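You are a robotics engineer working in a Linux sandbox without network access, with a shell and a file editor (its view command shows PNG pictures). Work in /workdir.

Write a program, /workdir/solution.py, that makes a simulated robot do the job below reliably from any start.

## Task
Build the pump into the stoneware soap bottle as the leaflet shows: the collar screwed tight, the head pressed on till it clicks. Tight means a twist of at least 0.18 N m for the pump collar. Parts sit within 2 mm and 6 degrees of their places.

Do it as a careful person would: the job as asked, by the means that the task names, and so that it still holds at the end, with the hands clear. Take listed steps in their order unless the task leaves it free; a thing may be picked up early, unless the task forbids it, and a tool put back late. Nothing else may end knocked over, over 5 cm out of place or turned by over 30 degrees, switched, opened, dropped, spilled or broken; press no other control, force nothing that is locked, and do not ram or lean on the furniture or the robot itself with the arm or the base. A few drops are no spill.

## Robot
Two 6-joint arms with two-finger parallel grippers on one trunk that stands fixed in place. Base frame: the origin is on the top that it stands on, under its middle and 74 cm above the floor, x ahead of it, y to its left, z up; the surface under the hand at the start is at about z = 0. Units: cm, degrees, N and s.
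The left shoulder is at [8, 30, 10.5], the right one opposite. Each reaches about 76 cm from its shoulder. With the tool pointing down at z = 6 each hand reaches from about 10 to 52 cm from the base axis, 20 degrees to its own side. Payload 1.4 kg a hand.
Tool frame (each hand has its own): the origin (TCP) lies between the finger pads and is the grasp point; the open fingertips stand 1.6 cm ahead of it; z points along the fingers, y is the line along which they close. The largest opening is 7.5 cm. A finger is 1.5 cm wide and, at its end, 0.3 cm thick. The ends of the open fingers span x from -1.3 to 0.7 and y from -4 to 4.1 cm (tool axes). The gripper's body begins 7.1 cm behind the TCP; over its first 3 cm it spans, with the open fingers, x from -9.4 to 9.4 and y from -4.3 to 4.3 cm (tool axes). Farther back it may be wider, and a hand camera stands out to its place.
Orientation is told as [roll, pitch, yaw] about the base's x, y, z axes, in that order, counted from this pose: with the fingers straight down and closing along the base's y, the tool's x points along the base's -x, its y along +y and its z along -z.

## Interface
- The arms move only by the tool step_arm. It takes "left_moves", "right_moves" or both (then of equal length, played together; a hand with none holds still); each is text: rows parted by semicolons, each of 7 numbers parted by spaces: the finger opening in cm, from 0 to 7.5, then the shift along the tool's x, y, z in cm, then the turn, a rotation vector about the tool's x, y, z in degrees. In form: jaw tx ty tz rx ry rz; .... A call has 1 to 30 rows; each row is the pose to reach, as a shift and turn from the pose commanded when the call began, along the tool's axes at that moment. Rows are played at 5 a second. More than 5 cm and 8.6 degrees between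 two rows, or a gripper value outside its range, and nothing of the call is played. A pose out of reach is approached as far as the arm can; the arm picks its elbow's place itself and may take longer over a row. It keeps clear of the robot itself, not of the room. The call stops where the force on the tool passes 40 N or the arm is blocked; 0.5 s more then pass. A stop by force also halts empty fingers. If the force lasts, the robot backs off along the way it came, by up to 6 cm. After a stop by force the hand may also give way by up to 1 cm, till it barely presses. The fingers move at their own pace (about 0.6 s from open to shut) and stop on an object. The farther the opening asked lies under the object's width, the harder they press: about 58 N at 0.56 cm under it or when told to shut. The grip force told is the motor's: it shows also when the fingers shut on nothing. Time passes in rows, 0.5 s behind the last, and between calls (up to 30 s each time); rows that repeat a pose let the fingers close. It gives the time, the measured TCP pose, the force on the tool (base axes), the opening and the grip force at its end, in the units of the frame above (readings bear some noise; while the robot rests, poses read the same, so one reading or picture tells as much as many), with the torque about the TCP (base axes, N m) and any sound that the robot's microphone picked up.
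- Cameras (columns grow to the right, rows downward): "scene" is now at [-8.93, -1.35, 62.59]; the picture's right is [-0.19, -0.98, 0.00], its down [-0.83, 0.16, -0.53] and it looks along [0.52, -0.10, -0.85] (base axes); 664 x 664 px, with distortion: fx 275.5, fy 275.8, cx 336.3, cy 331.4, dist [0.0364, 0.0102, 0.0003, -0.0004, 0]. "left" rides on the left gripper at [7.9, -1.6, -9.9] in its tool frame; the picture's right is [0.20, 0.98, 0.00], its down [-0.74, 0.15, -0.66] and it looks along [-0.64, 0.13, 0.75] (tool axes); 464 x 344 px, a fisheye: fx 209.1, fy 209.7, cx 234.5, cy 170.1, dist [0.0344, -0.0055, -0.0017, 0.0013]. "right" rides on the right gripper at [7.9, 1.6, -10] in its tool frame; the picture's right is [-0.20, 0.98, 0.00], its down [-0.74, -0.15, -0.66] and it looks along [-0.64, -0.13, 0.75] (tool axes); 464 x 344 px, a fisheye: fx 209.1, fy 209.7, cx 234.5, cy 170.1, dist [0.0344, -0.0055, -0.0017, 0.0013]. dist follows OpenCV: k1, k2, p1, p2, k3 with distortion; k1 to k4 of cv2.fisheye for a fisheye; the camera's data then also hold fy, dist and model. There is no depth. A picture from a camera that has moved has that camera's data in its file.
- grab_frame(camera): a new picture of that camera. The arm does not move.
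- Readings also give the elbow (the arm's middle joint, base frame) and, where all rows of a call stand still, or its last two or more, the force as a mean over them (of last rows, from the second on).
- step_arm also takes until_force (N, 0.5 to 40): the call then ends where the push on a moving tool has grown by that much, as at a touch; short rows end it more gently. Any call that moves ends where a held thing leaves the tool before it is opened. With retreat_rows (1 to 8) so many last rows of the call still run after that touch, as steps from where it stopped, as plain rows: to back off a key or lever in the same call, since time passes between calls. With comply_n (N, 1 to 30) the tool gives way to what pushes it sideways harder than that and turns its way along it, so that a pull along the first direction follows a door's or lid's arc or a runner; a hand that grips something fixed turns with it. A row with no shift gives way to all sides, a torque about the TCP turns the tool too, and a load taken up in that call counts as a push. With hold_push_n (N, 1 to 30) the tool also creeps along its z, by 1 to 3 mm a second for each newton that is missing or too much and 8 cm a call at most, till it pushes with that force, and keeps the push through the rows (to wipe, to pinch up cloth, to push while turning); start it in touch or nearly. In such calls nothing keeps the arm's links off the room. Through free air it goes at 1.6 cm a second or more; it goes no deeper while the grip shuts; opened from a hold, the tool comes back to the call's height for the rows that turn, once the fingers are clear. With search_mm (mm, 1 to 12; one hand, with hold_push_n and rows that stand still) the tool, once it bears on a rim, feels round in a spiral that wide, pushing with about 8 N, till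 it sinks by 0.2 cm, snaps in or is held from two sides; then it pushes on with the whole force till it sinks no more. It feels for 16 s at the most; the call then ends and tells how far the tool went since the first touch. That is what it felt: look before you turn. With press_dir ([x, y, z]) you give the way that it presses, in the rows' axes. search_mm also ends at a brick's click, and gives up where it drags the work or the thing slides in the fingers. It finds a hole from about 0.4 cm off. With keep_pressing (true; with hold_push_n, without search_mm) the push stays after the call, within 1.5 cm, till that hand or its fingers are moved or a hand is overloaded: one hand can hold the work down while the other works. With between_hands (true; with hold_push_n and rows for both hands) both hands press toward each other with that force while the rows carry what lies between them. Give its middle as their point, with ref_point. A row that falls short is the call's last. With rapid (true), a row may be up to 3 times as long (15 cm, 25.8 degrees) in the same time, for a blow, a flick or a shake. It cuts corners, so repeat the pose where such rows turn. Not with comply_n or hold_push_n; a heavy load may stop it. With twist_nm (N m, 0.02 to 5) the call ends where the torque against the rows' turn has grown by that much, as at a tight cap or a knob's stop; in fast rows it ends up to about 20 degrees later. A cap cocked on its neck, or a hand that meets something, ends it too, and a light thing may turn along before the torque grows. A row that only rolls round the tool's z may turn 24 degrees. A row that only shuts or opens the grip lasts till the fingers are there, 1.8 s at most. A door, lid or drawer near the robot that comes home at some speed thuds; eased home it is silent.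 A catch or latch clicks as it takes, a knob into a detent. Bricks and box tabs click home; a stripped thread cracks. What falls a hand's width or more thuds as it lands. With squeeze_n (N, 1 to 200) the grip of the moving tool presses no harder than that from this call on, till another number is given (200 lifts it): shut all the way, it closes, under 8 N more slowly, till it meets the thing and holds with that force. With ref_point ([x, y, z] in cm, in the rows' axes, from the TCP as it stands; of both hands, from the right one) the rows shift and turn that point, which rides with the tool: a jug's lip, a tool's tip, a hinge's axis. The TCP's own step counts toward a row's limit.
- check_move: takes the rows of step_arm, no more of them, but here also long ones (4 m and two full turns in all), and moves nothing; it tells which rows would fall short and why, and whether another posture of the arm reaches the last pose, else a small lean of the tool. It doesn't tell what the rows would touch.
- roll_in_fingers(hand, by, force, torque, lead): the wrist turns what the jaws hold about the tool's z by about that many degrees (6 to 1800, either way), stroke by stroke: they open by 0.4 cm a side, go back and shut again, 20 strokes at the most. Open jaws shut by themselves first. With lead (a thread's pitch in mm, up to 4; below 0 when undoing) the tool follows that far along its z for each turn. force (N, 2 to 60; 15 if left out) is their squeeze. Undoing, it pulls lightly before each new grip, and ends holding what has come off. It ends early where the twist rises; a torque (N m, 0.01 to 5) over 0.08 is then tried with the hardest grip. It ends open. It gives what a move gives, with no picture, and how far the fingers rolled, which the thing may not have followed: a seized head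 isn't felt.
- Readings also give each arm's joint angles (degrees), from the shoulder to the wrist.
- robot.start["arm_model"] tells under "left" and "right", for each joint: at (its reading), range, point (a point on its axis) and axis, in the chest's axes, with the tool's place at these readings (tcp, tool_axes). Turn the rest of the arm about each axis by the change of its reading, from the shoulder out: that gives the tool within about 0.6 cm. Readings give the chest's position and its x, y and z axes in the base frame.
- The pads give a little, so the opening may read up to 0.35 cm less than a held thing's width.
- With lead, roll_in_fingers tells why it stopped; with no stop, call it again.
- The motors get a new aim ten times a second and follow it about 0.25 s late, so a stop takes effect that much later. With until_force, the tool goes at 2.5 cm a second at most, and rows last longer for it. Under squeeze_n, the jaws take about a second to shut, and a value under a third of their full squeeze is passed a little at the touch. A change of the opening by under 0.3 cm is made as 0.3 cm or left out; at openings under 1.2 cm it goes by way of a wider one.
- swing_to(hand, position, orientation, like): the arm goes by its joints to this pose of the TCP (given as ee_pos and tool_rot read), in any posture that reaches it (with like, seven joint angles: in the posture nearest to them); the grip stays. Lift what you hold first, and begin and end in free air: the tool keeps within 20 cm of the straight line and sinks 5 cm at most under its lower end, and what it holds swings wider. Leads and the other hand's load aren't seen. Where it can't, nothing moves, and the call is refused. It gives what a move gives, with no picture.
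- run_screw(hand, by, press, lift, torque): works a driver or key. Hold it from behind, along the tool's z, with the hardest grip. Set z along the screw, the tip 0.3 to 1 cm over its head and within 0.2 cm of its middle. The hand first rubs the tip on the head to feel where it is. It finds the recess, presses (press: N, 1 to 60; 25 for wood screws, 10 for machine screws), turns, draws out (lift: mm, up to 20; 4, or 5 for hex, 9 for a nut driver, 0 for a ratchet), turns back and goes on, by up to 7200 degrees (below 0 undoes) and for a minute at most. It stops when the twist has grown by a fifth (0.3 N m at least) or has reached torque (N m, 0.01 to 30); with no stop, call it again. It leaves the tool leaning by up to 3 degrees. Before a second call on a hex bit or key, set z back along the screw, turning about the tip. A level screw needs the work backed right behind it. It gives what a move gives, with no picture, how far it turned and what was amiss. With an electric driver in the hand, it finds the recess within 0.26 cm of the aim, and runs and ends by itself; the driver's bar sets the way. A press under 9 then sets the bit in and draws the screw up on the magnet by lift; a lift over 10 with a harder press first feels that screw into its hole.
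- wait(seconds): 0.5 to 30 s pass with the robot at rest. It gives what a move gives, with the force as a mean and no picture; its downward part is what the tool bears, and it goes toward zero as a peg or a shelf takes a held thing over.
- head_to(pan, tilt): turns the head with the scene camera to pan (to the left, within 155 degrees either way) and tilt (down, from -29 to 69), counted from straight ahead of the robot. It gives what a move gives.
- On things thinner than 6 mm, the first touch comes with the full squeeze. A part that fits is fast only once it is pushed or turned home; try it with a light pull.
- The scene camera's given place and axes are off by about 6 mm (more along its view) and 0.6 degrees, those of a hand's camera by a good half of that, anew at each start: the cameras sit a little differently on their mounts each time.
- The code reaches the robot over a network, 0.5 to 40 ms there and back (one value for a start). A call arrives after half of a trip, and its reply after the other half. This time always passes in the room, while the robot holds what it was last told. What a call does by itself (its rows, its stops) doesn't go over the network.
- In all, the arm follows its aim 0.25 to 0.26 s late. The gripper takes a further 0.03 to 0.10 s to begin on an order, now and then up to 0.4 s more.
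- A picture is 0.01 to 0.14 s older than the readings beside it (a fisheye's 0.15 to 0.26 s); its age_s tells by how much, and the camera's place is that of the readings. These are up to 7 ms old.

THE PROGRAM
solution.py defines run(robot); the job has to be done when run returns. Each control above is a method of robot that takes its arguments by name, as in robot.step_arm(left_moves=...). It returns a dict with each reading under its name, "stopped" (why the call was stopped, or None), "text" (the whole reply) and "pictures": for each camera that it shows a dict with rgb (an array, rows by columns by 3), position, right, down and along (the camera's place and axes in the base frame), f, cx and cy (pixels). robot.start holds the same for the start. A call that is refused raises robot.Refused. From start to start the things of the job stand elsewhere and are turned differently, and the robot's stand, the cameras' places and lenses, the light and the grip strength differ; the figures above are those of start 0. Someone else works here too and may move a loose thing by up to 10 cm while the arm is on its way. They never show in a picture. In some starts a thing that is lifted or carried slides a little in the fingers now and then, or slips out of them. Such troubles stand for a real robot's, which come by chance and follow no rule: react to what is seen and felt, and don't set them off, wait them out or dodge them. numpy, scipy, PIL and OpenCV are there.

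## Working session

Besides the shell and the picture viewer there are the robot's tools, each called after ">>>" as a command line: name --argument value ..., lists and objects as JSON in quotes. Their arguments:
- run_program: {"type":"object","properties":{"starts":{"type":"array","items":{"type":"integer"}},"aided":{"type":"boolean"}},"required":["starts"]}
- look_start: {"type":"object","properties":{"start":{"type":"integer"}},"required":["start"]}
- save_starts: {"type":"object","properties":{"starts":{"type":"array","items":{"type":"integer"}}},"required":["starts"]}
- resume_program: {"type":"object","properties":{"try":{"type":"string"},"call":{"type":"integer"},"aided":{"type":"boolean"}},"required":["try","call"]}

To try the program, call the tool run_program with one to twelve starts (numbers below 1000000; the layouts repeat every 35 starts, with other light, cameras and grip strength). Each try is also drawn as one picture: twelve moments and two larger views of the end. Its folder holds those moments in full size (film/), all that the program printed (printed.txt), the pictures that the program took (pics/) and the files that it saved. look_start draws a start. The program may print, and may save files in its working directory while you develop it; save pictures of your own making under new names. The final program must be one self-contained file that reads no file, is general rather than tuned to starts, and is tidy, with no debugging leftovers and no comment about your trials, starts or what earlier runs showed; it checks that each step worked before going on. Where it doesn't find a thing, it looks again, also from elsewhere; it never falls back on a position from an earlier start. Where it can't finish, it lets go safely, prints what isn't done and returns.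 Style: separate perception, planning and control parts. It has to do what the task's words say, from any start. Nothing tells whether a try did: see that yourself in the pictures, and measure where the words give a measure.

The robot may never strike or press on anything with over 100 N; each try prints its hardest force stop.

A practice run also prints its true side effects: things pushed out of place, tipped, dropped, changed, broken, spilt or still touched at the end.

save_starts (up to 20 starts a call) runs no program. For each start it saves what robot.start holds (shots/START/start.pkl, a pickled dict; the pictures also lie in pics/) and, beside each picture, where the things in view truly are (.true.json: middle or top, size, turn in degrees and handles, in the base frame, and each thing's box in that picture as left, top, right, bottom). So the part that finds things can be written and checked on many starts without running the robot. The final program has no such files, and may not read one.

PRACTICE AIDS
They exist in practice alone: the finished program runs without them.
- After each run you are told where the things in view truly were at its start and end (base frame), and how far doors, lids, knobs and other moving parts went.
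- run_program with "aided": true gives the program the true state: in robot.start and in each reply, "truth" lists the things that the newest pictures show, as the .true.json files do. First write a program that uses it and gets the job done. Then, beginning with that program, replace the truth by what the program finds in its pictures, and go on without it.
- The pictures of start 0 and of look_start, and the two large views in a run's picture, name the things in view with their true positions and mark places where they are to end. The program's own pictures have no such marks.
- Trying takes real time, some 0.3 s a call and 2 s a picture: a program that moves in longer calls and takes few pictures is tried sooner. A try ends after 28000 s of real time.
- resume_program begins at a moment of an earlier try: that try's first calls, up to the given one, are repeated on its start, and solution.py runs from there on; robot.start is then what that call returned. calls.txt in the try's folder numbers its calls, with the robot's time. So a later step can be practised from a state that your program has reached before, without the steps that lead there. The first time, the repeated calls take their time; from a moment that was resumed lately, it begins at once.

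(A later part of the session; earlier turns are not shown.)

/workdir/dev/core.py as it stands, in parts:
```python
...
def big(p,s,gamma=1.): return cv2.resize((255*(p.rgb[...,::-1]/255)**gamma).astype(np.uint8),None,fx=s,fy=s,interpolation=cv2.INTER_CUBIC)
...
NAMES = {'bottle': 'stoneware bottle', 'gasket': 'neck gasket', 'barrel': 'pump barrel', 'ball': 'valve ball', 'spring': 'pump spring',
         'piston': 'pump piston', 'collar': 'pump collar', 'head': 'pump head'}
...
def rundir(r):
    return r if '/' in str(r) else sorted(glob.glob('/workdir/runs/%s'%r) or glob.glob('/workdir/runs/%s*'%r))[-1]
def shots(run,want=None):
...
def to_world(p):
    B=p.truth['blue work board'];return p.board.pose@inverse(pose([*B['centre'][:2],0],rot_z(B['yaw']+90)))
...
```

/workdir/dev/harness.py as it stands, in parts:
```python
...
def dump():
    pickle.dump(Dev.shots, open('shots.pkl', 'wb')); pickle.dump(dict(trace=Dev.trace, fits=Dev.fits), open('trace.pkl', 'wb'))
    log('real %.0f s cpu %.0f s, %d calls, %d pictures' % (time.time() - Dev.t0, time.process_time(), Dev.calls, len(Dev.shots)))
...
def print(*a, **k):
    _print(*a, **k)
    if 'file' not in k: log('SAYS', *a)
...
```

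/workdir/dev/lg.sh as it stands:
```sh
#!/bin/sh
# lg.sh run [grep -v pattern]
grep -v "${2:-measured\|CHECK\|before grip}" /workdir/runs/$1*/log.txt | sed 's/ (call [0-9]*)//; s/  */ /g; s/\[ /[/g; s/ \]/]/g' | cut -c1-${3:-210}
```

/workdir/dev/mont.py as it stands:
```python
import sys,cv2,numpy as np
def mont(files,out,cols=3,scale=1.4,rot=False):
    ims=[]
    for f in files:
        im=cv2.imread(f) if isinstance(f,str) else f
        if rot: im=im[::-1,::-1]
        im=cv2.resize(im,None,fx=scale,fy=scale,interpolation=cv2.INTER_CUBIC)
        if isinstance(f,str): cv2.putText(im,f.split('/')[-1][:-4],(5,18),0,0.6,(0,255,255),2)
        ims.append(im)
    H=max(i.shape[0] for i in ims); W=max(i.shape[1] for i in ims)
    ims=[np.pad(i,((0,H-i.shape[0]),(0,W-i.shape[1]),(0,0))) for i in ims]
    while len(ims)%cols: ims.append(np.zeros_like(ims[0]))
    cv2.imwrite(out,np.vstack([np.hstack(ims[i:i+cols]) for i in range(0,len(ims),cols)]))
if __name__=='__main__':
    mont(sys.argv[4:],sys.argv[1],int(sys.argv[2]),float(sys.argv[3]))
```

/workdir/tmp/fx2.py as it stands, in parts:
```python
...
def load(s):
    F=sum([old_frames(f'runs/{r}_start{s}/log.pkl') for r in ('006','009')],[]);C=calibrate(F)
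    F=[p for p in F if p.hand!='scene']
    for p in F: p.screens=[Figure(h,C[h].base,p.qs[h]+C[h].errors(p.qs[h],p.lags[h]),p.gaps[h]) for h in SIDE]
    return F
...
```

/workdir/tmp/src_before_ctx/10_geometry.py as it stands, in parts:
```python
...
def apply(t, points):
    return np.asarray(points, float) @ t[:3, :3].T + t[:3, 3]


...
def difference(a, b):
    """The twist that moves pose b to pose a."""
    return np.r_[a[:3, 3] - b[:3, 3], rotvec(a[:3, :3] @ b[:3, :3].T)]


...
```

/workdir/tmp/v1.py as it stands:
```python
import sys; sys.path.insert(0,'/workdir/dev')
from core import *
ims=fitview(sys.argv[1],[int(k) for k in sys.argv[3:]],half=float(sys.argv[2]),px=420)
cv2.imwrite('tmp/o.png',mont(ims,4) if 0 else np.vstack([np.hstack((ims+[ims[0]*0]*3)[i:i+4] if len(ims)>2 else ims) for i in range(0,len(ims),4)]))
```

```bash
cd /workdir; grep -n "CHECKPOINT\|SAYS\|real " runs/024_start23/log.txt | cut -c1-110 | head -14; sh dev/lg.sh 024_start23 "CHECKX" 200 | sed 's/bottle \[.*//' | awk '/CHECKPOINT spring/,/SAYS/' | head -70
```

```text
12:[38 68s] CHECKPOINT gasket 38
32:[73 129s] CHECKPOINT barrel 73
58:[134 229s] CHECKPOINT ball 134
76:[171 302s] CHECKPOINT spring 171
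110:[236 392s] CHECKPOINT piston 236
139:[300 475s] SAYS the piston is not to be seen in its place
148:[335 558s] SAYS the piston is not to be seen in its place
156:[363 605s] SAYS the piston is not to be seen in its place
164:[391 656s] SAYS the piston is not to be seen in its place
172:[420 712s] SAYS the piston is not to be seen in its place
181:[450 770s] SAYS the piston is not to be seen in its place
189:[479 832s] SAYS the piston is not to be seen in its place
197:[508 887s] SAYS the piston is not to be seen in its place
204:[538 942s] SAYS the piston is not to be seen in its place
[171 302s] CHECKPOINT spring 171
[176 313s] rival spring score 1.86 fit 0.72 t24 -> t0 support 0.68
[176 313s] rival spring score 1.83 fit 0.71 t95 -> t90 support 0.40
[176 313s] rival spring score 1.57 fit 0.68 t130 -> t134 support 0.52
[176 313s] rival spring score 1.56 fit 0.64 t95 -> t90 support 0.38
[176 313s] measured #25 pics [89] | spring 0.67/60 t0.0 err [-0.08 0.04 0.]
[176 313s] WAY spring cost 0.3 left 0 lean 23 open 2.75 cpu 52
[180 321s] measured #26 pics [91] | spring 0.62/57 t0.1 err [-0.03 0.03 0.02]
[180 321s] fill spring 0.9931333 0.74938285
[182 324s] before grip spring pad off [-0.06 -0.02 0.05] gap 2.79 q [-42. -23. 52. 44. -13. 33.] lag [-0. 0.71 0.13 -1.05 0.13 0.62]
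[183 327s] gripped spring pad off [0.02 -0.08 0.03] gap 1.43 q [-42. -23. 52. 43. -13. 33.] lag [0. 0.61 0.11 -0.78 0.14 0.42]
[189 340s] measured #27 pics [94] | bottle 0.79/162 t0.0 err [0.04 -0.06 0.] | barrel 0.69/83 t0.3 err [0.12 -0.06 -0.04]
[193 345s] measured #28 pics [96, 97] | bottle 0.89/297 t0.0 err [-0.01 0.04 0.01] | barrel 0.71/155 t0.3 err [0.07 0.05 0.] | spring 0.34/95 t0.4 err [0.25 -0.2 -0.11]
[196 348s] measured #29 pics [98, 99] | bottle 0.89/307 t0.0 err [-0.01 0.06 0.01] | barrel 0.71/158 t0.2 err [0.06 0.08 0.01] | spring 0.27/86 t0.4 err [0.21 -0.17 -0.38]
[196 348s] gate spring off [-0.03 -0.15 -0.38] turn [0.09 0.38 -0.] gap 1.43 TRUE spring origin [-0.3 0.1 13.2] tilt 0 yaw -149.0 
[199 351s] measured #30 pics [100, 101] | bottle 0.88/310 t0.0 err [-0.02 0.07 0.01] | barrel 0.72/156 t0.3 err [0.05 0.09 0.01] | spring 0.29/96 t0.2 err [0.17 -0.18 -0.13]
[199 351s] gate spring off [0.18 0.01 0.27] turn [0.24 0.02 -0.] gap 1.43 TRUE spring origin [-0.1 0.3 12.7] tilt 0 yaw -150.0 
[207 360s] measured #31 pics [102, 103] | bottle 0.87/310 t0.0 err [-0.01 0.09 0.01] | barrel 0.69/157 t0.3 err [0.06 0.12 0.02] | spring 0.34/89 t0.9 err [0.21 -0.18 -0.23]
[207 360s] gate spring off [-0. -0.13 -0.13] turn [-0.29 0.79 -0.] gap 1.43 TRUE spring origin [-0.3 0.2 12.4] tilt 1 yaw -149.0 
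[213 366s] measured #32 pics [104, 105] | bottle 0.89/308 t0.0 err [-0. 0.1 0.01] | barrel 0.65/157 t0.2 err [0.07 0.12 0.01] | spring 0.37/92 t0.3 err [0.17 -0.03 -0.12]
[213 366s] gate spring off [-0.05 0.24 0.08] turn [0.12 0.26 -0.] gap 1.43 TRUE spring origin [-0.3 0.4 12.5] tilt 1 yaw -148.0 
[216 369s] measured #33 pics [106, 107] | bottle 0.87/314 t0.0 err [-0. 0.08 0.01] | barrel 0.63/159 t0.2 err [0.06 0.09 0.01] | spring 0.36/86 t0.7 err [0.08 -0.01 -0.11]
[216 369s] gate spring off [-0.04 -0.02 -0.1] turn [-0.15 0.64 -0.] gap 1.43 TRUE spring origin [-0.2 0.1 12.3] tilt 1 yaw -148.0 
[219 372s] measured #34 pics [108, 109] | bottle 0.88/314 t0.0 err [0.01 0.08 0.01] | barrel 0.64/161 t0.3 err [0.08 0.22 0.01] | spring 0.28/79 t1.6 err [0.19 0.02 -0.1] T4
[219 372s] dipped spring [-0.1] lag [-0.15 1.45 0.29 -0.15 -0.05 -0.09] TRUE spring origin [-0.2 0. 11.8] tilt 4 yaw -149.0 
[222 374s] measured #35 pics [110, 111] | bottle 0.87/313 t0.0 err [-0.01 0.09 0.01] | barrel 0.66/161 t0.3 err [0.06 0.22 0.02] | spring 0.44/84 t0.8 err [0.53 -0.57 0.09] T4
[222 374s] gate spring off [0.42 -0.71 -0.21] turn [0.03 0.83 -0.] gap 1.43 TRUE spring origin [-0.2 0. 12.] tilt 4 yaw -149.0 
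[227 379s] measured #36 pics [112, 113] | bottle 0.85/310 t0.0 err [-0.03 0.07 0.01] | barrel 0.58/156 t0.2 err [0.05 0.16 -0.] | spring 0.31/83 t1.1 err [0.55 -0.6 -0.25] T4
[227 379s] gate spring off [0.06 0.05 -0.24] turn [1.03 -0.35 -0.] gap 1.43 TRUE spring origin [-0.6 0.7 12.3] tilt 4 yaw -149.0 
[230 381s] measured #37 pics [114, 115] | bottle 0.88/314 t0.0 err [-0.01 0.05 0.01] | barrel 0.61/157 t0.2 err [0.07 0.18 0.02] | spring 0.08/76 t1.4 err [0.45 -0.6 -0.45] T5
[230 381s] dipped spring [-0.45] lag [0.02 1.64 0.11 -0.15 0.08 0.11] TRUE spring origin [-0.5 0.7 11.8] tilt 5 yaw -149.0 
[232 385s] NOTE step_arm None ['heard: thud']
[236 392s] measured #38 pics [117] | bottle 0.87/104 t0.0 err [-0.02 0.04 0.] | barrel 0.60/89 t0.3 err [0.05 0.14 -0.06]
[236 392s] inside spring pic 117 [0.63 0.31] TRUE spring origin [-4.5 4. -0.4] tilt 90 yaw -104.0 
[236 392s] CHECKPOINT piston 236
[241 400s] rival piston score 3.45 fit 0.81 t1 -> t0 support 0.92
[241 400s] rival piston score 3.32 fit 0.78 t88 -> t91 support 0.68
[241 400s] rival piston score 2.79 fit 0.68 t92 -> t89 support 0.47
[241 400s] measured #39 pics [120] | piston 0.92/73 t0.3 err [-0.07 -0.03 -0.01]
[241 400s] WAY piston cost 0.3 left 0 lean 23 open 2.2800000000000002 cpu 70
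[247 414s] measured #40 pics [123] | piston 0.84/74 t0.4 err [-0.03 -0.01 -0.02]
[247 414s] fill piston 0.9828293 0.9386601
[250 418s] before grip piston pad off [-0.06 -0.04 0.06] gap 2.41 q [-56. 21. 6. 55. 20. -67.] lag [-0.05 1.23 0.08 -0.18 -0.72 0.42]
[251 421s] gripped piston pad off [-0.1 -0.04 0.] gap 0.88 q [-56. 21. 6. 55. 20. -67.] lag [-0.03 1.24 -0.07 -0.04 -0.71 0.33]
[258 438s] measured #41 pics [126] | bottle 0.92/178 t0.0 err [-0.05 -0.13 0.] | barrel 0.75/93 t0.3 err [0.03 -0.03 -0.03]
[262 443s] measured #42 pics [128, 129] | bottle 0.93/301 t0.0 err [-0.01 -0.04 0.] | barrel 0.76/162 t0.2 err [0.08 0.07 -0.03] | piston 0.66/142 t0.5 err [0.03 0.05 -0.03]
[265 445s] measured #43 pics [130, 131] | bottle 0.92/301 t0.0 err [0.01 -0.03 0.01] | barrel 0.74/157 t0.3 err [0.09 0.1 -0.] | piston 0.60/130 t0.9 err [-0.02 0.11 -0.08]
[265 445s] gate piston off [-0.2 0.03 -0.08] turn [0.56 0.67 -0.] gap 0.88 TRUE piston origin [-0.2 -0.1 13.21] tilt 1 yaw -176.0 
[268 447s] measured #44 pics [132, 133] | bottle 0.93/303 t0.0 err [-0.01 -0.01 0.01] | barrel 0.75/154 t0.3 err [0.07 0.11 -0.01] | piston 0.72/127 t1.0 err [-0.06 0.09 0.]
[268 447s] gate piston off [0.01 0.19 0.12] turn [0.78 0.67 -0.] gap 0.88 TRUE piston origin [0. 0.1 12.41] tilt 0 yaw -176.0 
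[271 449s] measured #45 pics [134, 135] | bottle 0.91/305 t0.0 err [-0.01 0. 0.01] | barrel 0.73/154 t0.3 err [0.07 0.11 -0.01] | piston 0.64/128 t0.5 err [-0.02 0.1 0.06]
[271 449s] gate piston off [0.07 -0.02 0.17] turn [0.28 0.48 -0.] gap 0.88 TRUE piston origin [0. -0.1 12.41] tilt 1 yaw -177.0 
[279 457s] measured #46 pics [136, 137] | bottle 0.91/306 t0.0 err [0. 0.03 0.01] | barrel 0.70/148 t0.3 err [0.09 0.14 -0.01] | piston 0.65/127 t0.5 err [-0. 0.05 0.01]
[279 457s] gate piston off [-0.04 -0.11 -0.08] turn [-0.16 0.44 -0.] gap 0.88 TRUE piston origin [-0.1 -0.1 12.21] tilt 1 yaw -177.0 
[282 459s] measured #47 pics [138, 139] | bottle 0.91/308 t0.0 err [-0.01 0.01 0.01] | barrel 0.75/150 t0.3 err [0.07 0.12 -0.01] | piston 0.72/127 t0.4 err [-0.02 0.02 0.]
[282 459s] gate piston off [0.06 0.09 -0.08] turn [0.36 0.32 -0.] gap 0.88 TRUE piston origin [0. 0.1 12.21] tilt 1 yaw -176.0 
[290 467s] measured #48 pics [140, 141] | bottle 0.92/309 t0.0 err [0. 0.02 0.01] | barrel 0.76/147 t0.3 err [0.09 0.14 -0.02] | piston 0.64/127 t0.5 err [0.03 0.08 0.01]
[290 467s] gate piston off [-0.02 -0.08 -0.07] turn [-0.27 0.43 -0.] gap 0.88 TRUE piston origin [-0.1 -0.1 12.21] tilt 1 yaw -176.0 
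[293 469s] measured #49 pics [142, 143] | bottle 0.91/313 t0.0 err [-0.01 0.01 0.] | barrel 0.77/142 t0.4 err [0.07 0.08 -0.03] | piston 0.54/83 t2.1 err [0. 0.11 -0.03]
[293 469s] dipped piston [-0.71] lag [0.01 0.74 0.09 -0.12 -0.21 -0.07] TRUE piston origin [0. -0.2 11.11] tilt 1 yaw -176.0 
[298 475s] measured #50 pics [144, 145] | bottle 0.92/312 t0.0 err [-0.01 -0.02 0.] | barrel 0.78/145 t0.4 err [-0. 0.12 -0.03] | piston 0.03/105 t0.3 err [0.09 0.16 2.34] T4
[300 475s] measured #51 pics [146, 147] | bottle 0.92/312 t0.0 err [-0. -0.03 0.] | barrel 0.80/145 t0.4 err [0.01 0.11 -0.03] | piston 0.04/110 t0.2 err [0.09 0.16 2.4] T4
[300 475s] askew 0.09
[300 475s] SAYS the piston is not to be seen in its place
```

```bash
cd /workdir; sh dev/lg.sh 024_start24 "measured\|before grip\|fill\|rival\|tighten turn\|stroke\|stops so far: 1'\]" 190 | sed 's/bottle \[.*//' | awk '/CHECKPOINT head/,0' | head -60
```

```text
[578 959s] CHECKPOINT head 578
[587 979s] WAY head cost 0.7 right 0 lean 30 open 3.8600000000000003 cpu 137
[594 993s] gripped head pad off [-0.01 -0.08 -0.09] gap 2.58 q [37. 26. 4. 37. -8. 5.] lag [-0.13 0.95 0.15 -0.15 -0.45 0.05]
[605 1012s] gate head off [0. -0.1 -0.08] turn [0.08 1.1 0.] gap 2.58 TRUE head origin [1.4 -0.8 15.2] tilt 5 yaw 62.0 
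[608 1015s] gate head off [0.06 0.04 -0.05] turn [0.04 0.67 0.] gap 2.58 TRUE head origin [1.4 -0.8 14.4] tilt 5 yaw 62.0 
[616 1024s] gate head off [-0.14 0.09 -0.] turn [0.36 1.27 0.] gap 2.58 TRUE head origin [1.2 -0.7 14.4] tilt 5 yaw 63.0 
[619 1026s] gate head off [-0.09 0.09 0.04] turn [1.9 -2.17 -0.] gap 2.58 TRUE head origin [1.3 -0.7 14.5] tilt 5 yaw 63.0 
[626 1035s] gate head off [-0.03 0.04 -0.06] turn [0.46 0.81 0.] gap 2.58 TRUE head origin [1.4 -0.7 14.4] tilt 3 yaw 64.0 
[630 1038s] dipped head [-0.3] lag [-0.13 3.95 0.97 2.19 1.03 -0.02] TRUE head origin [1.4 -0.7 13.7] tilt 1 yaw 64.0 
[632 1042s] pressed [-1.2 0.3 11.5] 13.46
[633 1043s] pressed [-0.7 -0.6 14.2] 13.33
[634 1044s] pressed [-1. 0.6 18.6] 13.18
[635 1046s] NOTE step_arm None ['right hand out of reach, approached as far as the arm can: row 3 (row 3: the arm would meet the other arm; short by 0.6 cm and 1.0 degrees)']
[639 1048s] SAYS the head does not click
[642 1057s] NOTE step_arm None ['right hand out of reach, approached as far as the arm can: row 3 (row 3: the arm would meet the other arm; short by 0.5 cm and 0.0 degrees)']
[644 1060s] NOTE step_arm None ['left hand out of reach, approached as far as the arm can: row 8 (row 8: the arm would meet the other arm; short by 0.8 cm and 6.0 degrees)']
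[644 1060s] no way left 2.0 2.29 3.55
[649 1069s] found bottle fit 0.43 at [27.55 -32.05 -0.2] t0 err [1.46 -1.76 -2.4] T6
[649 1069s] SAYS the bottle has been moved
[663 1092s] gate head off [-0.28 0.09 -0.16] turn [0.4 4.04 0.] gap 2.46 TRUE head origin [1.1 -1.7 13.8] tilt 4 yaw 33.0 
[671 1100s] SAYS the bottle is not where it was
[675 1107s] found bottle fit 0.43 at [30.53 7.17 1.] t0 err [5.24 38.37 -2.6] T2
[678 1116s] found bottle NONE
[680 1119s] found bottle fit 0.53 at [28.73 -32.31 -0.2] t0 err [2.05 -1.91 -2.5] T4
[684 1128s] SAYS the bottle is not where it was
[694 1148s] SAYS the bottle is not where it was
[697 1151s] found bottle fit 0.38 at [29.35 -33.4 -0.2] t0 err [3.06 -2.9 -2.1] T3
[700 1160s] found bottle fit 0.43 at [28.2 -32.3 -0.2] t0 err [1.91 -1.8 -2.1] T3
[701 1160s] found bottle fit 0.41 at [28.81 -32.83 -0.2] t0 err [2.52 -2.23 -2.1] T3
[704 1170s] SAYS the bottle is not where it was
[707 1173s] found bottle fit 0.34 at [29.47 -33.42 -0.2] t0 err [3.18 -2.82 -2.] T3
[710 1181s] found bottle fit 0.41 at [27.99 -32.34 -0.2] t0 err [1.7 -1.74 -2.] T3
[711 1181s] found bottle fit 0.43 at [27.99 -32.34 -0.2] t0 err [1.7 -1.75 -2.] T3
[714 1192s] SAYS the bottle is not where it was
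[717 1195s] found bottle fit 0.40 at [51.14 10.82 -0.2] t0 err [24.95 41.42 -1.9] T3
[720 1204s] found bottle fit 0.42 at [27.69 -32.2 -0.2] t0 err [1.5 -1.6 -1.8] T3
[721 1204s] found bottle fit 0.40 at [28.44 -32.73 -0.2] t0 err [2.25 -2.13 -1.8] T3
[725 1214s] found bottle NONE
[731 1222s] gate head off [-0.18 0.13 -0.24] turn [0.35 1.25 -0.] gap 2.46 TRUE head origin [0.3 -1.4 13.9] tilt 1 yaw 18.0 
[734 1224s] gate head off [-0.18 0.11 -0.11] turn [-0.03 0.62 0.] gap 2.46 TRUE head origin [0.2 -1.4 13.9] tilt 1 yaw 18.0 
[737 1225s] gate head off [-0.03 0.11 -0.24] turn [-0.26 0.89 -0.] gap 2.46 TRUE head origin [0.2 -1.3 13.9] tilt 1 yaw 18.0 
[745 1234s] gate head off [-0.03 0.1 0.06] turn [-0.44 -0.32 -0.] gap 2.46 TRUE head origin [0.2 -1.4 13.9] tilt 1 yaw 18.0 
[753 1244s] gate head off [0.02 0.05 -0.09] turn [-0.17 0.07 -0.] gap 2.46 TRUE head origin [0.2 -1.4 13.9] tilt 1 yaw 17.0 
[757 1248s] dipped head [-0.39] lag [0.2 1.36 1.29 1.52 0.53 0.32] TRUE head origin [0.6 -1.4 13.5] tilt 3 yaw 17.0 
[759 1251s] pressed [0.3 -0.7 10.1] 13.54
[760 1253s] pressed [-0.1 -0.5 12.3] 13.5
[761 1254s] pressed [0.5 -1.2 15.8] 13.4
[762 1255s] pressed [-0.6 0.4 17.7] 13.44
[763 1257s] pressed [0. -1.5 21.3] 13.39
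[764 1258s] pressed [-1.1 -0.4 22.] 13.19
[765 1259s] pressed [-0.4 -0.3 23.7] 13.12
[766 1261s] NOTE step_arm None ['heard: snap']
[772 1266s] SEAT head [0.02 0.15 0.81] TRUE head origin [0.5 -1.4 13.] tilt 3 yaw 17.0 
[775 1270s] found bottle fit 0.34 at [29.56 -34.79 -0.2] t0 err [3.87 -3.49 -0.2]
[778 1278s] found bottle fit 0.41 at [29.44 -34.85 -0.2] t0 err [3.75 -3.55 -0.2]
[779 1282s] SAYS The pump is built.
[779 1282s] END TRUE bottle origin [0. 0. 0.] tilt 0 yaw -43.0 
[779 1282s] END TRUE gasket origin [12.7 33.7 11.67] tilt 0 yaw 1.0 
[779 1282s] END TRUE barrel origin [12.7 33.7 2.21] tilt 0 yaw 19.0 
[779 1282s] END TRUE ball origin [12.8 33.6 8.8] tilt 63 yaw 178.0 
```

```bash
cd /workdir; grep -h "inside" runs/02[0-4]_*/log.txt | sed 's/(call.*//; s/^\[[0-9]* [0-9]*s\] inside//; s/yaw.*//; s/  */ /g' | sort | awk '{printf "%s | ", $0; if (NR%2==0) print ""}' | sed 's/TRUE [a-z]* origin//g'; echo; Z=12.6 python3 tmp/v1.py 024_start23 2.6 28 32 35 37
```

```text
 ball pic 100 [0.44 0.37]  [0. 0. 7.6] tilt 70  |  ball pic 111 [0.48 0.28]  [ 0.1 -0.1 7.6] tilt 33  | 
 ball pic 77 [0.5 0.33]  [0. 0. 7.6] tilt 5  |  ball pic 79 [0.56 0.29]  [-0.1 0. 7.6] tilt 14  | 
 ball pic 80 [0.38 0.31]  [0. 0.1 7.6] tilt 1  |  ball pic 82 [0.53 0.32]  [0. 0. 7.6] tilt 8  | 
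 ball pic 83 [0.64 0.31]  [0. 0. 7.6] tilt 38  |  ball pic 84 [0.52 0.35]  [0. 0.1 7.6] tilt 37  | 
 ball pic 85 [0.45 0.43]  [0. 0.1 7.6] tilt 6  |  ball pic 85 [0.48 0.3 ]  [0. 0. 7.6] tilt 40  | 
 ball pic 85 [0.5 0.28]  [0. 0.1 7.6] tilt 130  |  ball pic 85 [0.59 0.34]  [0. 0. 7.6] tilt 3  | 
 ball pic 86  [0. 0.1 7.6] tilt 40  |  ball pic 86 [0.37 0.34]  [-0.1 0. 7.6] tilt 39  | 
 ball pic 86 [0.49 0.33]  [-0.1 0. 7.6] tilt 24  |  ball pic 86 [0.61 0.29]  [0. 0. 7.6] tilt 19  | 
 ball pic 87 [0.43 0.37]  [ 0. -0.1 7.6] tilt 16  |  ball pic 88 [0.55 0.41]  [-0.1 0. 7.6] tilt 47  | 
 ball pic 91 [0.54 0.32]  [0. 0. 7.6] tilt 7  |  ball pic 92 [0.44 0.29]  [0. 0. 7.6] tilt 2  | 
 ball pic 93  [ 0.1 -0.1 7.6] tilt 156  |  ball pic 96 [0.61 0.25]  [-0.1 -0.1 7.6] tilt 4  | 
 barrel pic 66  [0. 0.1 1. ] tilt 0  |  barrel pic 76  [ 0. -0.1 1. ] tilt 0  | 
 spring pic 101 [1.53 0.14]  [-0.1 0. 8.3] tilt 0  |  spring pic 103 [2.58 0.07]  [0.1 0. 8.3] tilt 0  | 
 spring pic 105 [1.68 0.13]  [ 0. -0.1 8.3] tilt 0  |  spring pic 107 [1.69 0.14]  [0. 0. 8.3] tilt 0  | 
 spring pic 108 [1.62 0.14]  [ 0. -0.1 8.3] tilt 0  |  spring pic 108 [1.78 0.13]  [-0.1 0. 8.3] tilt 0  | 
 spring pic 109 [1.82 0.11]  [0. 0. 8.3] tilt 0  |  spring pic 111  [0.1 0. 8.3] tilt 0  | 
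 spring pic 111 [1.98 0.13]  [0. 0.2 8.3] tilt 0  |  spring pic 112  [0. 0. 8.3] tilt 0  | 
 spring pic 113 [1.64 0.15]  [0. 0. 8.3] tilt 0  |  spring pic 114 [1.72 0.12]  [0. 0. 8.3] tilt 0  | 
 spring pic 114 [2.01 0.11]  [0. 0.1 8.3] tilt 0  |  spring pic 115 [1.97 0.12]  [-0.1 0. 8.3] tilt 0  | 
 spring pic 117 [0.63 0.31]  [-4.5 4. -0.4] tilt 90  |  spring pic 118 [2.18 0.1 ]  [ 0. -0.1 8.3] tilt 0  | 
 spring pic 119 [1.92 0.11]  [0.1 0. 8.3] tilt 0  |  spring pic 131 [1.47 0.15]  [ 0. -0.2 8.3] tilt 0  | 
 spring pic 140 [0.88 0.66]  [-0.3 0.2 11.4] tilt 41  |  spring pic 180 [1.69 0.16]  [ 0. -0.1 8.3] tilt 0  | 
 spring pic 266 [1.67 0.13]  [-0.1 0. 8.3] tilt 0  | 
```

View /workdir/tmp/o.png

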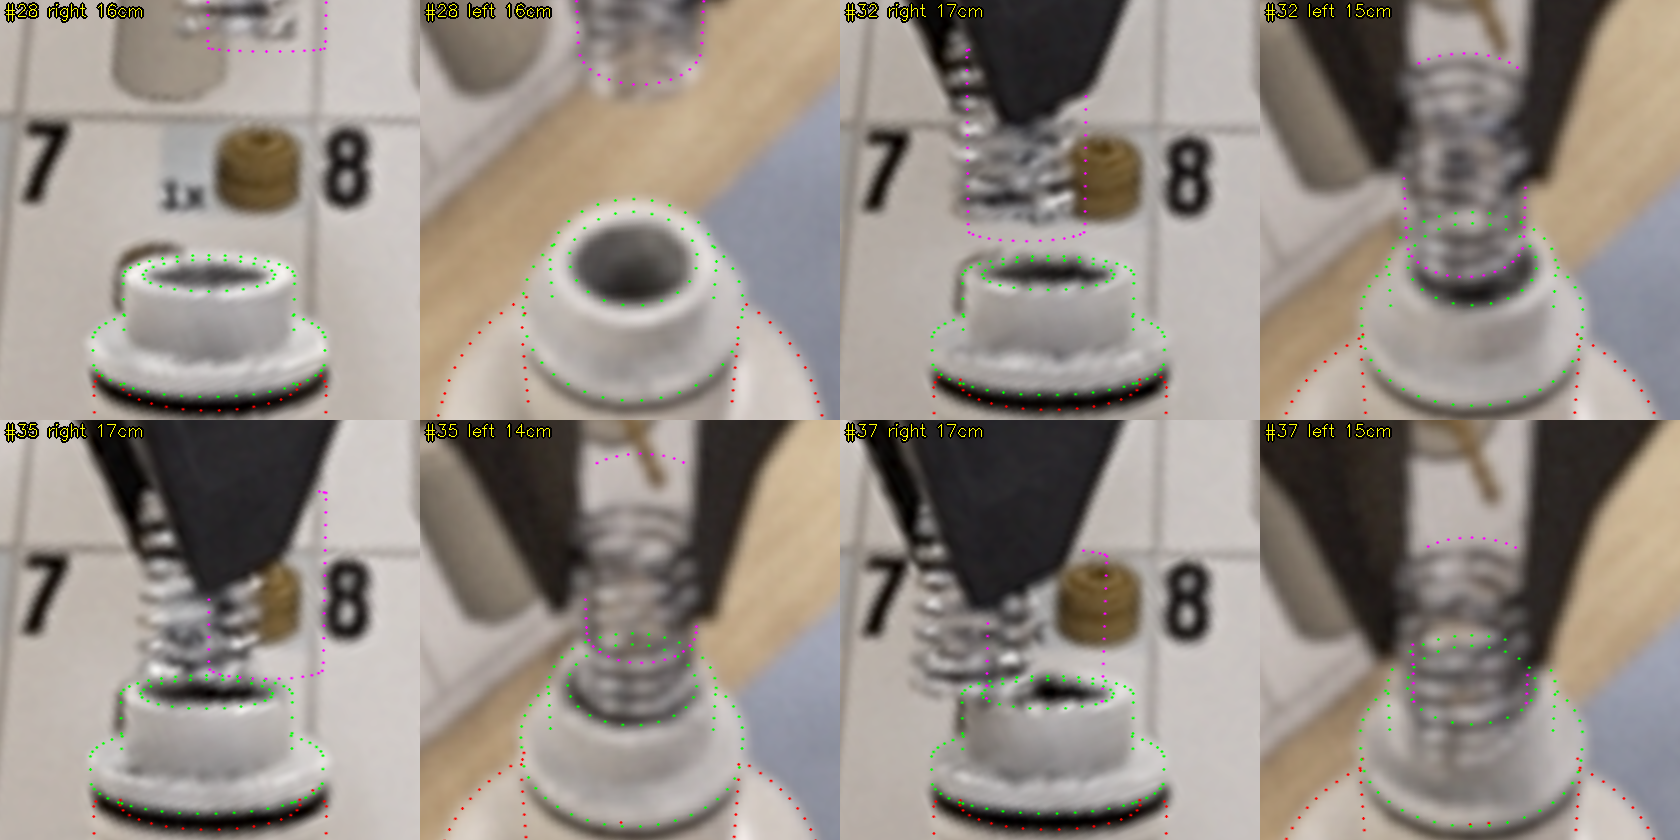

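```bash
cd /workdir; sh dev/lg.sh 024_start21 "CHECKX\|rival\|fill" 260 | sed 's/bottle \[.*//; s/| bottle[^|]*//; s/| barrel[^|]*//; s/turn.*TRUE spring origin/T/; s/yaw.*//; s/lag.*TRUE spring origin/T/; s/pics \[[0-9, ]*\]//' | awk '/CHECKPOINT spring/,/CHECKPOINT piston/' > tmp/l.txt; wc -l tmp/l.txt; head -14 tmp/l.txt; grep -v "measured\|gate" tmp/l.txt | tail -n +6 | cut -c1-150
```

```text
189 tmp/l.txt
[143 233s] CHECKPOINT spring 143
[148 244s] measured #21  | spring 0.67/60 t0.0 err [-0.05 0.08 0.]
[148 244s] WAY spring cost 0.3 right 0 lean 23 open 2.75 cpu 46
[154 258s] measured #22  | spring 0.58/57 t0.1 err [-0.02 0.01 -0.02]
[163 269s] before grip spring pad off [-0.11 -0.04 -0.14] gap 2.8 q [35. 45. -28. 57. 16. -42.] lag [-0.03 -0.07 0.51 -0.05 0.18 0.21]
[164 272s] gripped spring pad off [-0.11 -0.04 -0.14] gap 1.47 q [35. 45. -28. 57. 16. -42.] lag [-0.03 -0.07 0.51 -0.05 0.18 0.21]
[171 290s] measured #23  
[175 296s] measured #24  | spring 0.48/112 t0.7 err [0.13 0.03 -0.]
[178 298s] measured #25  | spring 0.50/103 t1.1 err [-0.04 -0.06 -0.01]
[178 298s] gate spring off [-0.03 -0. -0.01] T [0. 0. 13.2] tilt 1 
[181 301s] measured #26  | spring 0.52/100 t0.3 err [-0.02 -0. 0.35]
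[181 301s] gate spring off [0.07 0.08 0.25] T [0. 0. 12.2] tilt 0 
[186 307s] measured #27  | spring 0.43/90 t0.8 err [0.09 -0.06 0.65]
[186 307s] gate spring off [-0.04 0.13 0.25] T [-0.2 0.1 11.9] tilt 1 
[289 423s] dipped spring [0.42] T [-0.2 0. 10.9] tilt 3 
[341 479s] dipped spring [0.11] T [0.2 -0.2 11.1] tilt 4 
[347 484s] dipped spring [0.17] T [0.2 -0.2 11.1] tilt 2 
[370 507s] dipped spring [0.26] T [0. -0.1 11.4] tilt 6 
[412 551s] dipped spring [0.03] T [0.2 -0.2 11.8] tilt 6 
[472 614s] dipped spring [0.97] T [0.1 -0.3 11.8] tilt 6 
[532 675s] dipped spring [0.81] T [0. -0.4 11.8] tilt 7 
[592 739s] dipped spring [0.83] T [0. -0.3 11.8] tilt 7 
[652 806s] dipped spring [0.74] T [-0.1 -0.4 11.8] tilt 8 
[653 808s] SAYS the spring does not go in
[657 812s] SAYS there is no place to put the spring
[671 843s] SAYS the spring can't be passed to the other hand
[674 845s] found bottle NONE
[677 848s] found bottle NONE
[679 856s] WAY spring cost 0.2 right 0 lean 23 open 2.75 cpu 143
[681 858s] found bottle NONE
[689 870s] before grip spring pad off [0.06 -0.02 -0.02] gap 2.73 q [59. 7. 28. 44. -18. 56.] lag [-0.01 -0.15 0.07 -0.69 -0.15 -0.11]
[690 873s] gripped spring pad off [0.1 0.08 0.02] gap 1.44 q [59. 6. 28. 43. -18. 56.] lag [-0.02 -0.05 0.02 -0.43 -0.16 -0.21]
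[692 875s] found bottle NONE
[695 881s] found bottle NONE
[733 919s] dipped spring [-1.14] T [-0.1 0.1 10.8] tilt 2 
[738 927s] inside spring pic 266 [1.67 0.13] TRUE spring origin [-0.1 0. 8.3] tilt 0 
[738 927s] CHECKPOINT piston 738
```

```bash
cd /workdir; ls tmp/s*.py; cat tmp/s8.py; cat tmp/s3.py
```

```text
tmp/s1.py
tmp/s2.py
tmp/s3.py
tmp/s4.py
tmp/s5.py
tmp/s6.py
tmp/s7.py
tmp/s8.py
exec(open('tmp/s4.py').read().split("if __name__")[0])
def coil_shift(spring, pictures, screens, m):
    heights, shifts = np.arange(-1.6, 3.8, 0.06), np.arange(-0.9, 0.91, 0.03)
    scores = -m.get('pw',4) * shifts ** 2
    for picture in pictures:
        ray = unit(spring.position - picture.eye)
        across = np.cross(ray, spring.axis)
        up, sine = unit(np.cross(across, ray)), np.linalg.norm(across)
        middle = apply(spring.pose, SPRING.middle)
        ups = np.arange(-40, 41) * 0.06
        points = middle + ups[:, None, None] * up + np.arange(-m.get('n',6), m.get('n',6)+1)[:, None] * 0.06 * unit(across)
        shade = np.log(picture.sample(picture.project(points)).mean(-1) + 20)
        stripes = np.abs(cv2.GaussianBlur(shade, (0, 0), m.get('sx',1.2), sigmaY=m.get('a',.6)) - cv2.GaussianBlur(shade, (0, 0), m.get('sx',1.2), sigmaY=m.get('b',1.5)))
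        stripes = cv2.GaussianBlur(stripes, (0, 0), m.get('s',1))
        seen = picture.sees(points.reshape(-1, 3))
        for screen in screens:
            seen &= ~screen.hides(picture.eye, points.reshape(-1, 3) + m.get('far',3) * ray, m.get('swell',.15))
        seen = seen.reshape(shade.shape)
        core=seen & (np.abs(ups) < 0.9)[:, None]
        if core.sum()<20: continue
        evidence = (np.clip(np.log(stripes / np.median(stripes[core]) + 1e-3) + m.get('tau',1.0), -0.7, 0.7) * seen).mean(1)
        half = 1.1 * sine + m.get('r',.68) * abs(ray @ spring.axis) + m.get('grow',0)
        scores += soft(half - np.abs(ups - shifts[:, None] * sine), 0.06) @ evidence
    return shifts[scores.argmax()]
def trial3(m):
    rnd=np.random.default_rng(0);E=[]
    for c,(ps,fingers,others) in zip(C,SET):
        if c['tilt']>6 or c['centre'][2]-others[0].position[2]<m.get('low',12.95): continue
        true=pose(c['centre']-UP*1.1);R=fingers.pose[:3,:3]
        for k in range(2):
            d=R@(rnd.normal(size=3)*[.08,.03,0])*[1,1,0]+UP*rnd.normal()*.3;t=Thing(SPRING,shifted(true,d))
            E.append(d[2]+coil_shift(t,ps,[fingers,*[o for o in others if o.kind is BARREL]],m))
    E=np.array(E);print(m,len(E),'z mean %.2f sd %.2f max %.2f'%(E.mean(),E.std(),abs(E).max()))
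SET=[setup(c) for c in C]
for m in ({},dict(tau=1.3),dict(tau=.8),dict(pw=8),dict(pw=2),dict(far=0),dict(far=1),dict(b=1.1),dict(b=2),dict(s=2),dict(grow=.1),dict(grow=-.1),dict(n=4),dict(n=8),dict(low=0)): trial3(m)
import sys; sys.path.insert(0,'/workdir/dev')
from core import *
# collect in-hand cases
part=sys.argv[1];out=[]
for run in sys.argv[2:]:
    F=pickle.load(open(rundir(run)+'/trace.pkl','rb'))['fits']
    ks=[k for k,f in enumerate(F) if f['things'][-1][0]==part and len(f['pictures'])==2 and len(f['things'])>1]
    want={j for k in ks for j,_ in F[k]['pictures']}
    P={p.index:p for p in shots(run,lambda i,s:i in want)}
    for k in ks:
        f=F[k];ps=[P[j] for j,_ in f['pictures']];own=ps[1]
        if own.s['arms'][own.camera]['held']!=part: continue
        T=own.truth[NAMES[part]];B=own.truth[NAMES['bottle']]
        if T['call']<own.s['call']-1: continue
        bottle=f['things'][0][1];W=to_world(own)
        c=apply(bottle,[0,0,5.2])+W[:3,:3]@(np.array(T['centre'])-B['centre'])
        out.append(dict(run=run,k=k,things=f['things'],centre=c,tilt=T['tilt'],pics=[(p.raw,at,p.camera,p.s['arms']) for p,(_,at) in zip(ps,f['pictures'])],board=own.board.pose))
pickle.dump(out,open('tmp/held_%s.pkl'%part,'wb'));print(len(out))
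```

```bash
cd /workdir; sed -n 1,22p tmp/s4.py; cat > tmp/s3.py <<'E'
import sys; sys.path.insert(0,'/workdir/dev')
from core import *
# collect in-hand cases
part=sys.argv[1];out=[]
for run in sys.argv[2:]:
  try: F=pickle.load(open(rundir(run)+'/trace.pkl','rb'))['fits']
  except Exception: continue
  if not F or not isinstance(F[0],dict): continue
  ks=[k for k,f in enumerate(F) if f['things'][-1][0]==part and len(f['pictures'])==2 and len(f['things'])>1]
  P={p.index:p for p in shots(run,lambda i,s:s['tag']==part)};n=0;seen={}
  for k in ks:
        f=F[k]
        if any(j not in P for j,_ in f['pictures']): continue
        ps=[P[j] for j,_ in f['pictures']];own=ps[1];w=ps[0]
        if own.s['arms'][own.camera]['held']!=part or NAMES[part] not in own.truth: continue
        T=own.truth[NAMES[part]];B=own.truth[NAMES['bottle']]
        if T.get('call',0)<own.s['call']-1: continue
        same=[p for p in P.values() if p.camera==w.camera and p.index<w.index and np.abs(p.given-w.given).max()<.03]
        bottle=f['things'][0][1];W=to_world(own)
        c=apply(bottle,[0,0,5.2])+W[:3,:3]@(np.array(T['centre'])-B['centre'])
        first=same[0] if same else None
        seen[first and first.index]=seen.get(first and first.index,0)+1
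        if seen[first and first.index]>14 and k%5: continue
        n+=1
        out.append(dict(run=run,k=k,things=f['things'],centre=c,tilt=T['tilt'],back=first and first.raw,pics=[(p.raw,at,p.camera,p.s['arms']) for p,(_,at) in zip(ps,f['pictures'])],board=own.board.pose))
  print(run,n,seen)
pickle.dump(out,open('tmp/held_%s.pkl'%part,'wb'));print(len(out))
E
python3 tmp/s3.py spring $(ls runs | grep "^02[0-4]_")
```

```text
import sys; sys.path.insert(0,'/workdir/dev')
from core import *
def disc(n): return cv2.getStructuringElement(cv2.MORPH_ELLIPSE,(n,n))
C=[c for c in pickle.load(open('tmp/held_spring.pkl','rb')) if c['run']!='021_start22']
def setup(c):
    ps=[]
    for raw,at,cam,arms in c['pics']:
        p=Picture(raw);p.pose=at;p.cov=spread(0.001,0.001);p.camera=cam;p.arms=arms;ps.append(p)
    own=ps[1];a=own.arms[own.camera];tool=own.pose@inverse(a['mount'])
    for p in ps: p.screens=[Figure(h,b['base'],b['angles'],b['gap']) for h,b in p.arms.items() if h!=own.camera]
    fingers=Thing(finger_pair(a['gap']),tool)
    return ps,fingers,[Thing(KINDS[n],t) for n,t,_ in c['things'][:-1]]
def trial(mode,seed=0,show=False):
    rnd=np.random.default_rng(seed);E=[];ims=[]
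    for c in C:
        if c['tilt']>3: continue
        ps,fingers,others=setup(c)
        if c['centre'][2]-others[0].position[2]<12.95: continue
        true=pose(c['centre']-UP*1.1);R=fingers.pose[:3,:3]
        prep(ps,mode)
        for rep in range(2):
            d=rnd.normal(size=3)*[.15,.03,.25];at=turned(shifted(true,R@d),rot(R[:,1]*rnd.normal()*4),c['centre']+UP*.6)
020_start20 6 {None: 4, 99: 1, 107: 1}
020_start8 4 {None: 1, 102: 1, 104: 2}
021_start0 9 {None: 5, 125: 1, 129: 1, 133: 2}
021_start12 5 {None: 2, 107: 1, 109: 2}
021_start15 5 {None: 2, 90: 1, 92: 1, 96: 1}
021_start19 0 {}
021_start2 5 {None: 4, 102: 1}
021_start21 8 {None: 4, 98: 1, 102: 1, 104: 1, 110: 1}
021_start22 5 {96: 1, None: 4}
021_start3 5 {None: 3, 94: 1, 96: 1}
021_start33 0 {}
021_start7 6 {None: 3, 97: 1, 101: 1, 103: 1}
022_start19 0 {}
023_start22 8 {None: 2, 97: 1, 101: 1, 103: 1, 105: 2, 107: 1}
023_start33 6 {None: 2, 101: 1, 103: 1, 105: 1, 109: 1}
024_start16 7 {None: 3, 96: 1, 98: 1, 100: 1, 104: 1}
024_start18 7 {None: 3, 93: 1, 95: 1, 101: 1, 103: 1}
024_start21 82 {None: 6, 86: 1, 88: 2, 94: 1, 98: 1, 100: 1, 102: 1, 104: 4, 106: 1, 116: 3, 120: 5, 122: 2, 132: 3, 134: 3, 150: 8, 156: 4, 162: 9, 168: 10, 176: 10, 247: 1, 249: 2, 253: 1, 255: 1, 259: 2}
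024_start23 10 {None: 7, 104: 1, 106: 1, 112: 1}
024_start24 7 {None: 3, 116: 1, 118: 1, 122: 1, 126: 1}
024_start33 6 {None: 1, 90: 1, 92: 1, 94: 2, 98: 1}
024_start34 7 {None: 2, 100: 2, 104: 1, 106: 1, 108: 1}
024_start48 43 {None: 5, 95: 1, 101: 1, 105: 1, 107: 2, 109: 1, 113: 1, 115: 1, 117: 2, 119: 1, 121: 1, 125: 1, 127: 2, 129: 1, 131: 3, 135: 4, 137: 6, 143: 2, 147: 1, 157: 2, 165: 4}
024_start54 4 {None: 3, 102: 1}
024_start66 9 {None: 2, 100: 1, 102: 1, 104: 1, 106: 1, 110: 1, 112: 1, 114: 1}
254
```

```bash
cd /workdir; cat > tmp/b1.py <<'E'
import sys; sys.path.insert(0,'/workdir/dev')
from core import *
for run,a,b in (('024_start23',93,116),('024_start54',95,108)):
    P=shots(run,lambda i,s:a<=i<=b);cam=[p for p in P if p.camera!='scene'][0].camera;f=None
    for p in P:
        if p.camera==cam:
            f=f or p; print(run,p.index,p.camera,difference(p.given,f.given),difference(p.pose,f.pose),p.s['arms'][cam]['lag'])
P=shots('024_start23',lambda i,s:i in(94,96,104,114))
ims=[big(p,1) for p in P]
ims+=[np.clip(128+2*(a.astype(float)-ims[0]),0,255).astype(np.uint8) for a in ims[1:]]
cv2.imwrite('tmp/o.png',np.vstack([np.hstack(ims[1:4]),np.hstack(ims[4:])]))
E
python3 tmp/b1.py | sed 's/  */ /g'
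```

```text
024_start23 94 right [0. 0. 0. 0. 0. 0.] [0. 0. 0. 0. 0. 0.] [ 0.39 1.15 0.63 -1.2 -1.08 0.77]
024_start23 96 right [-0.03 -0.01 -0.06 -0.02 0.08 -0.04] [-0.02 0.02 -0.02 0.08 0.05 -0.03] [ 0.38 1.13 0.54 -1.19 -1.09 0.67]
024_start23 98 right [-0.04 -0.01 -0.1 -0.06 0.11 -0.04] [-0.04 0.02 -0.06 0.04 0.08 -0.01] [ 0.37 1.12 0.51 -1.21 -1.09 0.67]
024_start23 100 right [-0.07 -0.02 -0.13 -0.12 0.12 -0.04] [-0.07 0.02 -0.1 -0.02 0.07 -0. ] [ 0.32 1.12 0.47 -1.23 -1.01 0.68]
024_start23 102 right [-0.07 -0.03 -0.23 -0.21 0.21 -0.02] [-0.12 0.01 -0.22 -0.12 0.12 0.03] [ 0.27 1.07 0.3 -1.13 -0.99 0.68]
024_start23 104 right [-0.11 -0.02 -0.29 -0.26 0.26 -0.03] [-0.11 0.02 -0.28 -0.16 0.21 -0.02] [ 0.28 1.01 0.29 -1.12 -0.99 0.57]
024_start23 106 right [-0.11 -0.02 -0.31 -0.28 0.28 -0.03] [-0.14 0.01 -0.29 -0.17 0.23 0. ] [ 0.26 1.03 0.25 -1.15 -0.99 0.58]
024_start23 108 right [-0.12 -0.02 -0.33 -0.3 0.29 -0.03] [-0.14 0.02 -0.32 -0.2 0.23 0.01] [ 0.26 1.01 0.22 -1.12 -0.99 0.57]
024_start23 110 right [-0.14 -0.01 -0.39 -0.31 0.29 -0.03] [-0.15 0.03 -0.34 -0.23 0.24 0.02] [ 0.24 0.99 0.21 -1.12 -0.96 0.58]
024_start23 112 right [-0.14 -0.01 -0.43 -0.34 0.32 -0.03] [-0.18 0.04 -0.37 -0.26 0.26 0.06] [ 0.21 0.95 0.18 -1.13 -0.98 0.58]
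024_start23 114 right [-0.15 -0.01 -0.44 -0.35 0.33 -0.03] [-0.2 0.05 -0.4 -0.32 0.25 0.04] [ 0.17 0.94 0.17 -1.14 -0.89 0.58]
024_start54 96 left [0. 0. 0. 0. 0. 0.] [0. 0. 0. 0. 0. 0.] [-0.47 0.58 1.15 -1.3 0.64 0.63]
024_start54 101 left [ 11.25 -16.1 12.27 2.81 -0.64 -70.1 ] [ 11.5 -14.43 12.5 0.35 0.79 -70.4 ] [-0.27 1.22 -1.42 0.63 -0.7 0.92]
024_start54 103 left [ 11.44 -15.96 10.65 2.88 -0.29 -69.83] [ 11.54 -14.5 10.85 0.4 1.38 -70.56] [ 0.28 -1.47 1.05 -0.96 0.26 0.68]
024_start54 105 left [ 11.45 -16.06 9.86 2.6 -0.68 -69.85] [ 11.63 -14.58 9.98 0.16 0.87 -70.59] [ 0.31 -1.32 0.96 -0.75 -0.93 0.82]
024_start54 107 left [ 11.57 -16.26 8.56 2.3 1.57 -70.06] [ 11.83 -14.75 8.86 -0.16 2.81 -70.66] [ 0.15 0.83 -0.33 0.11 -0.09 0.17]
```

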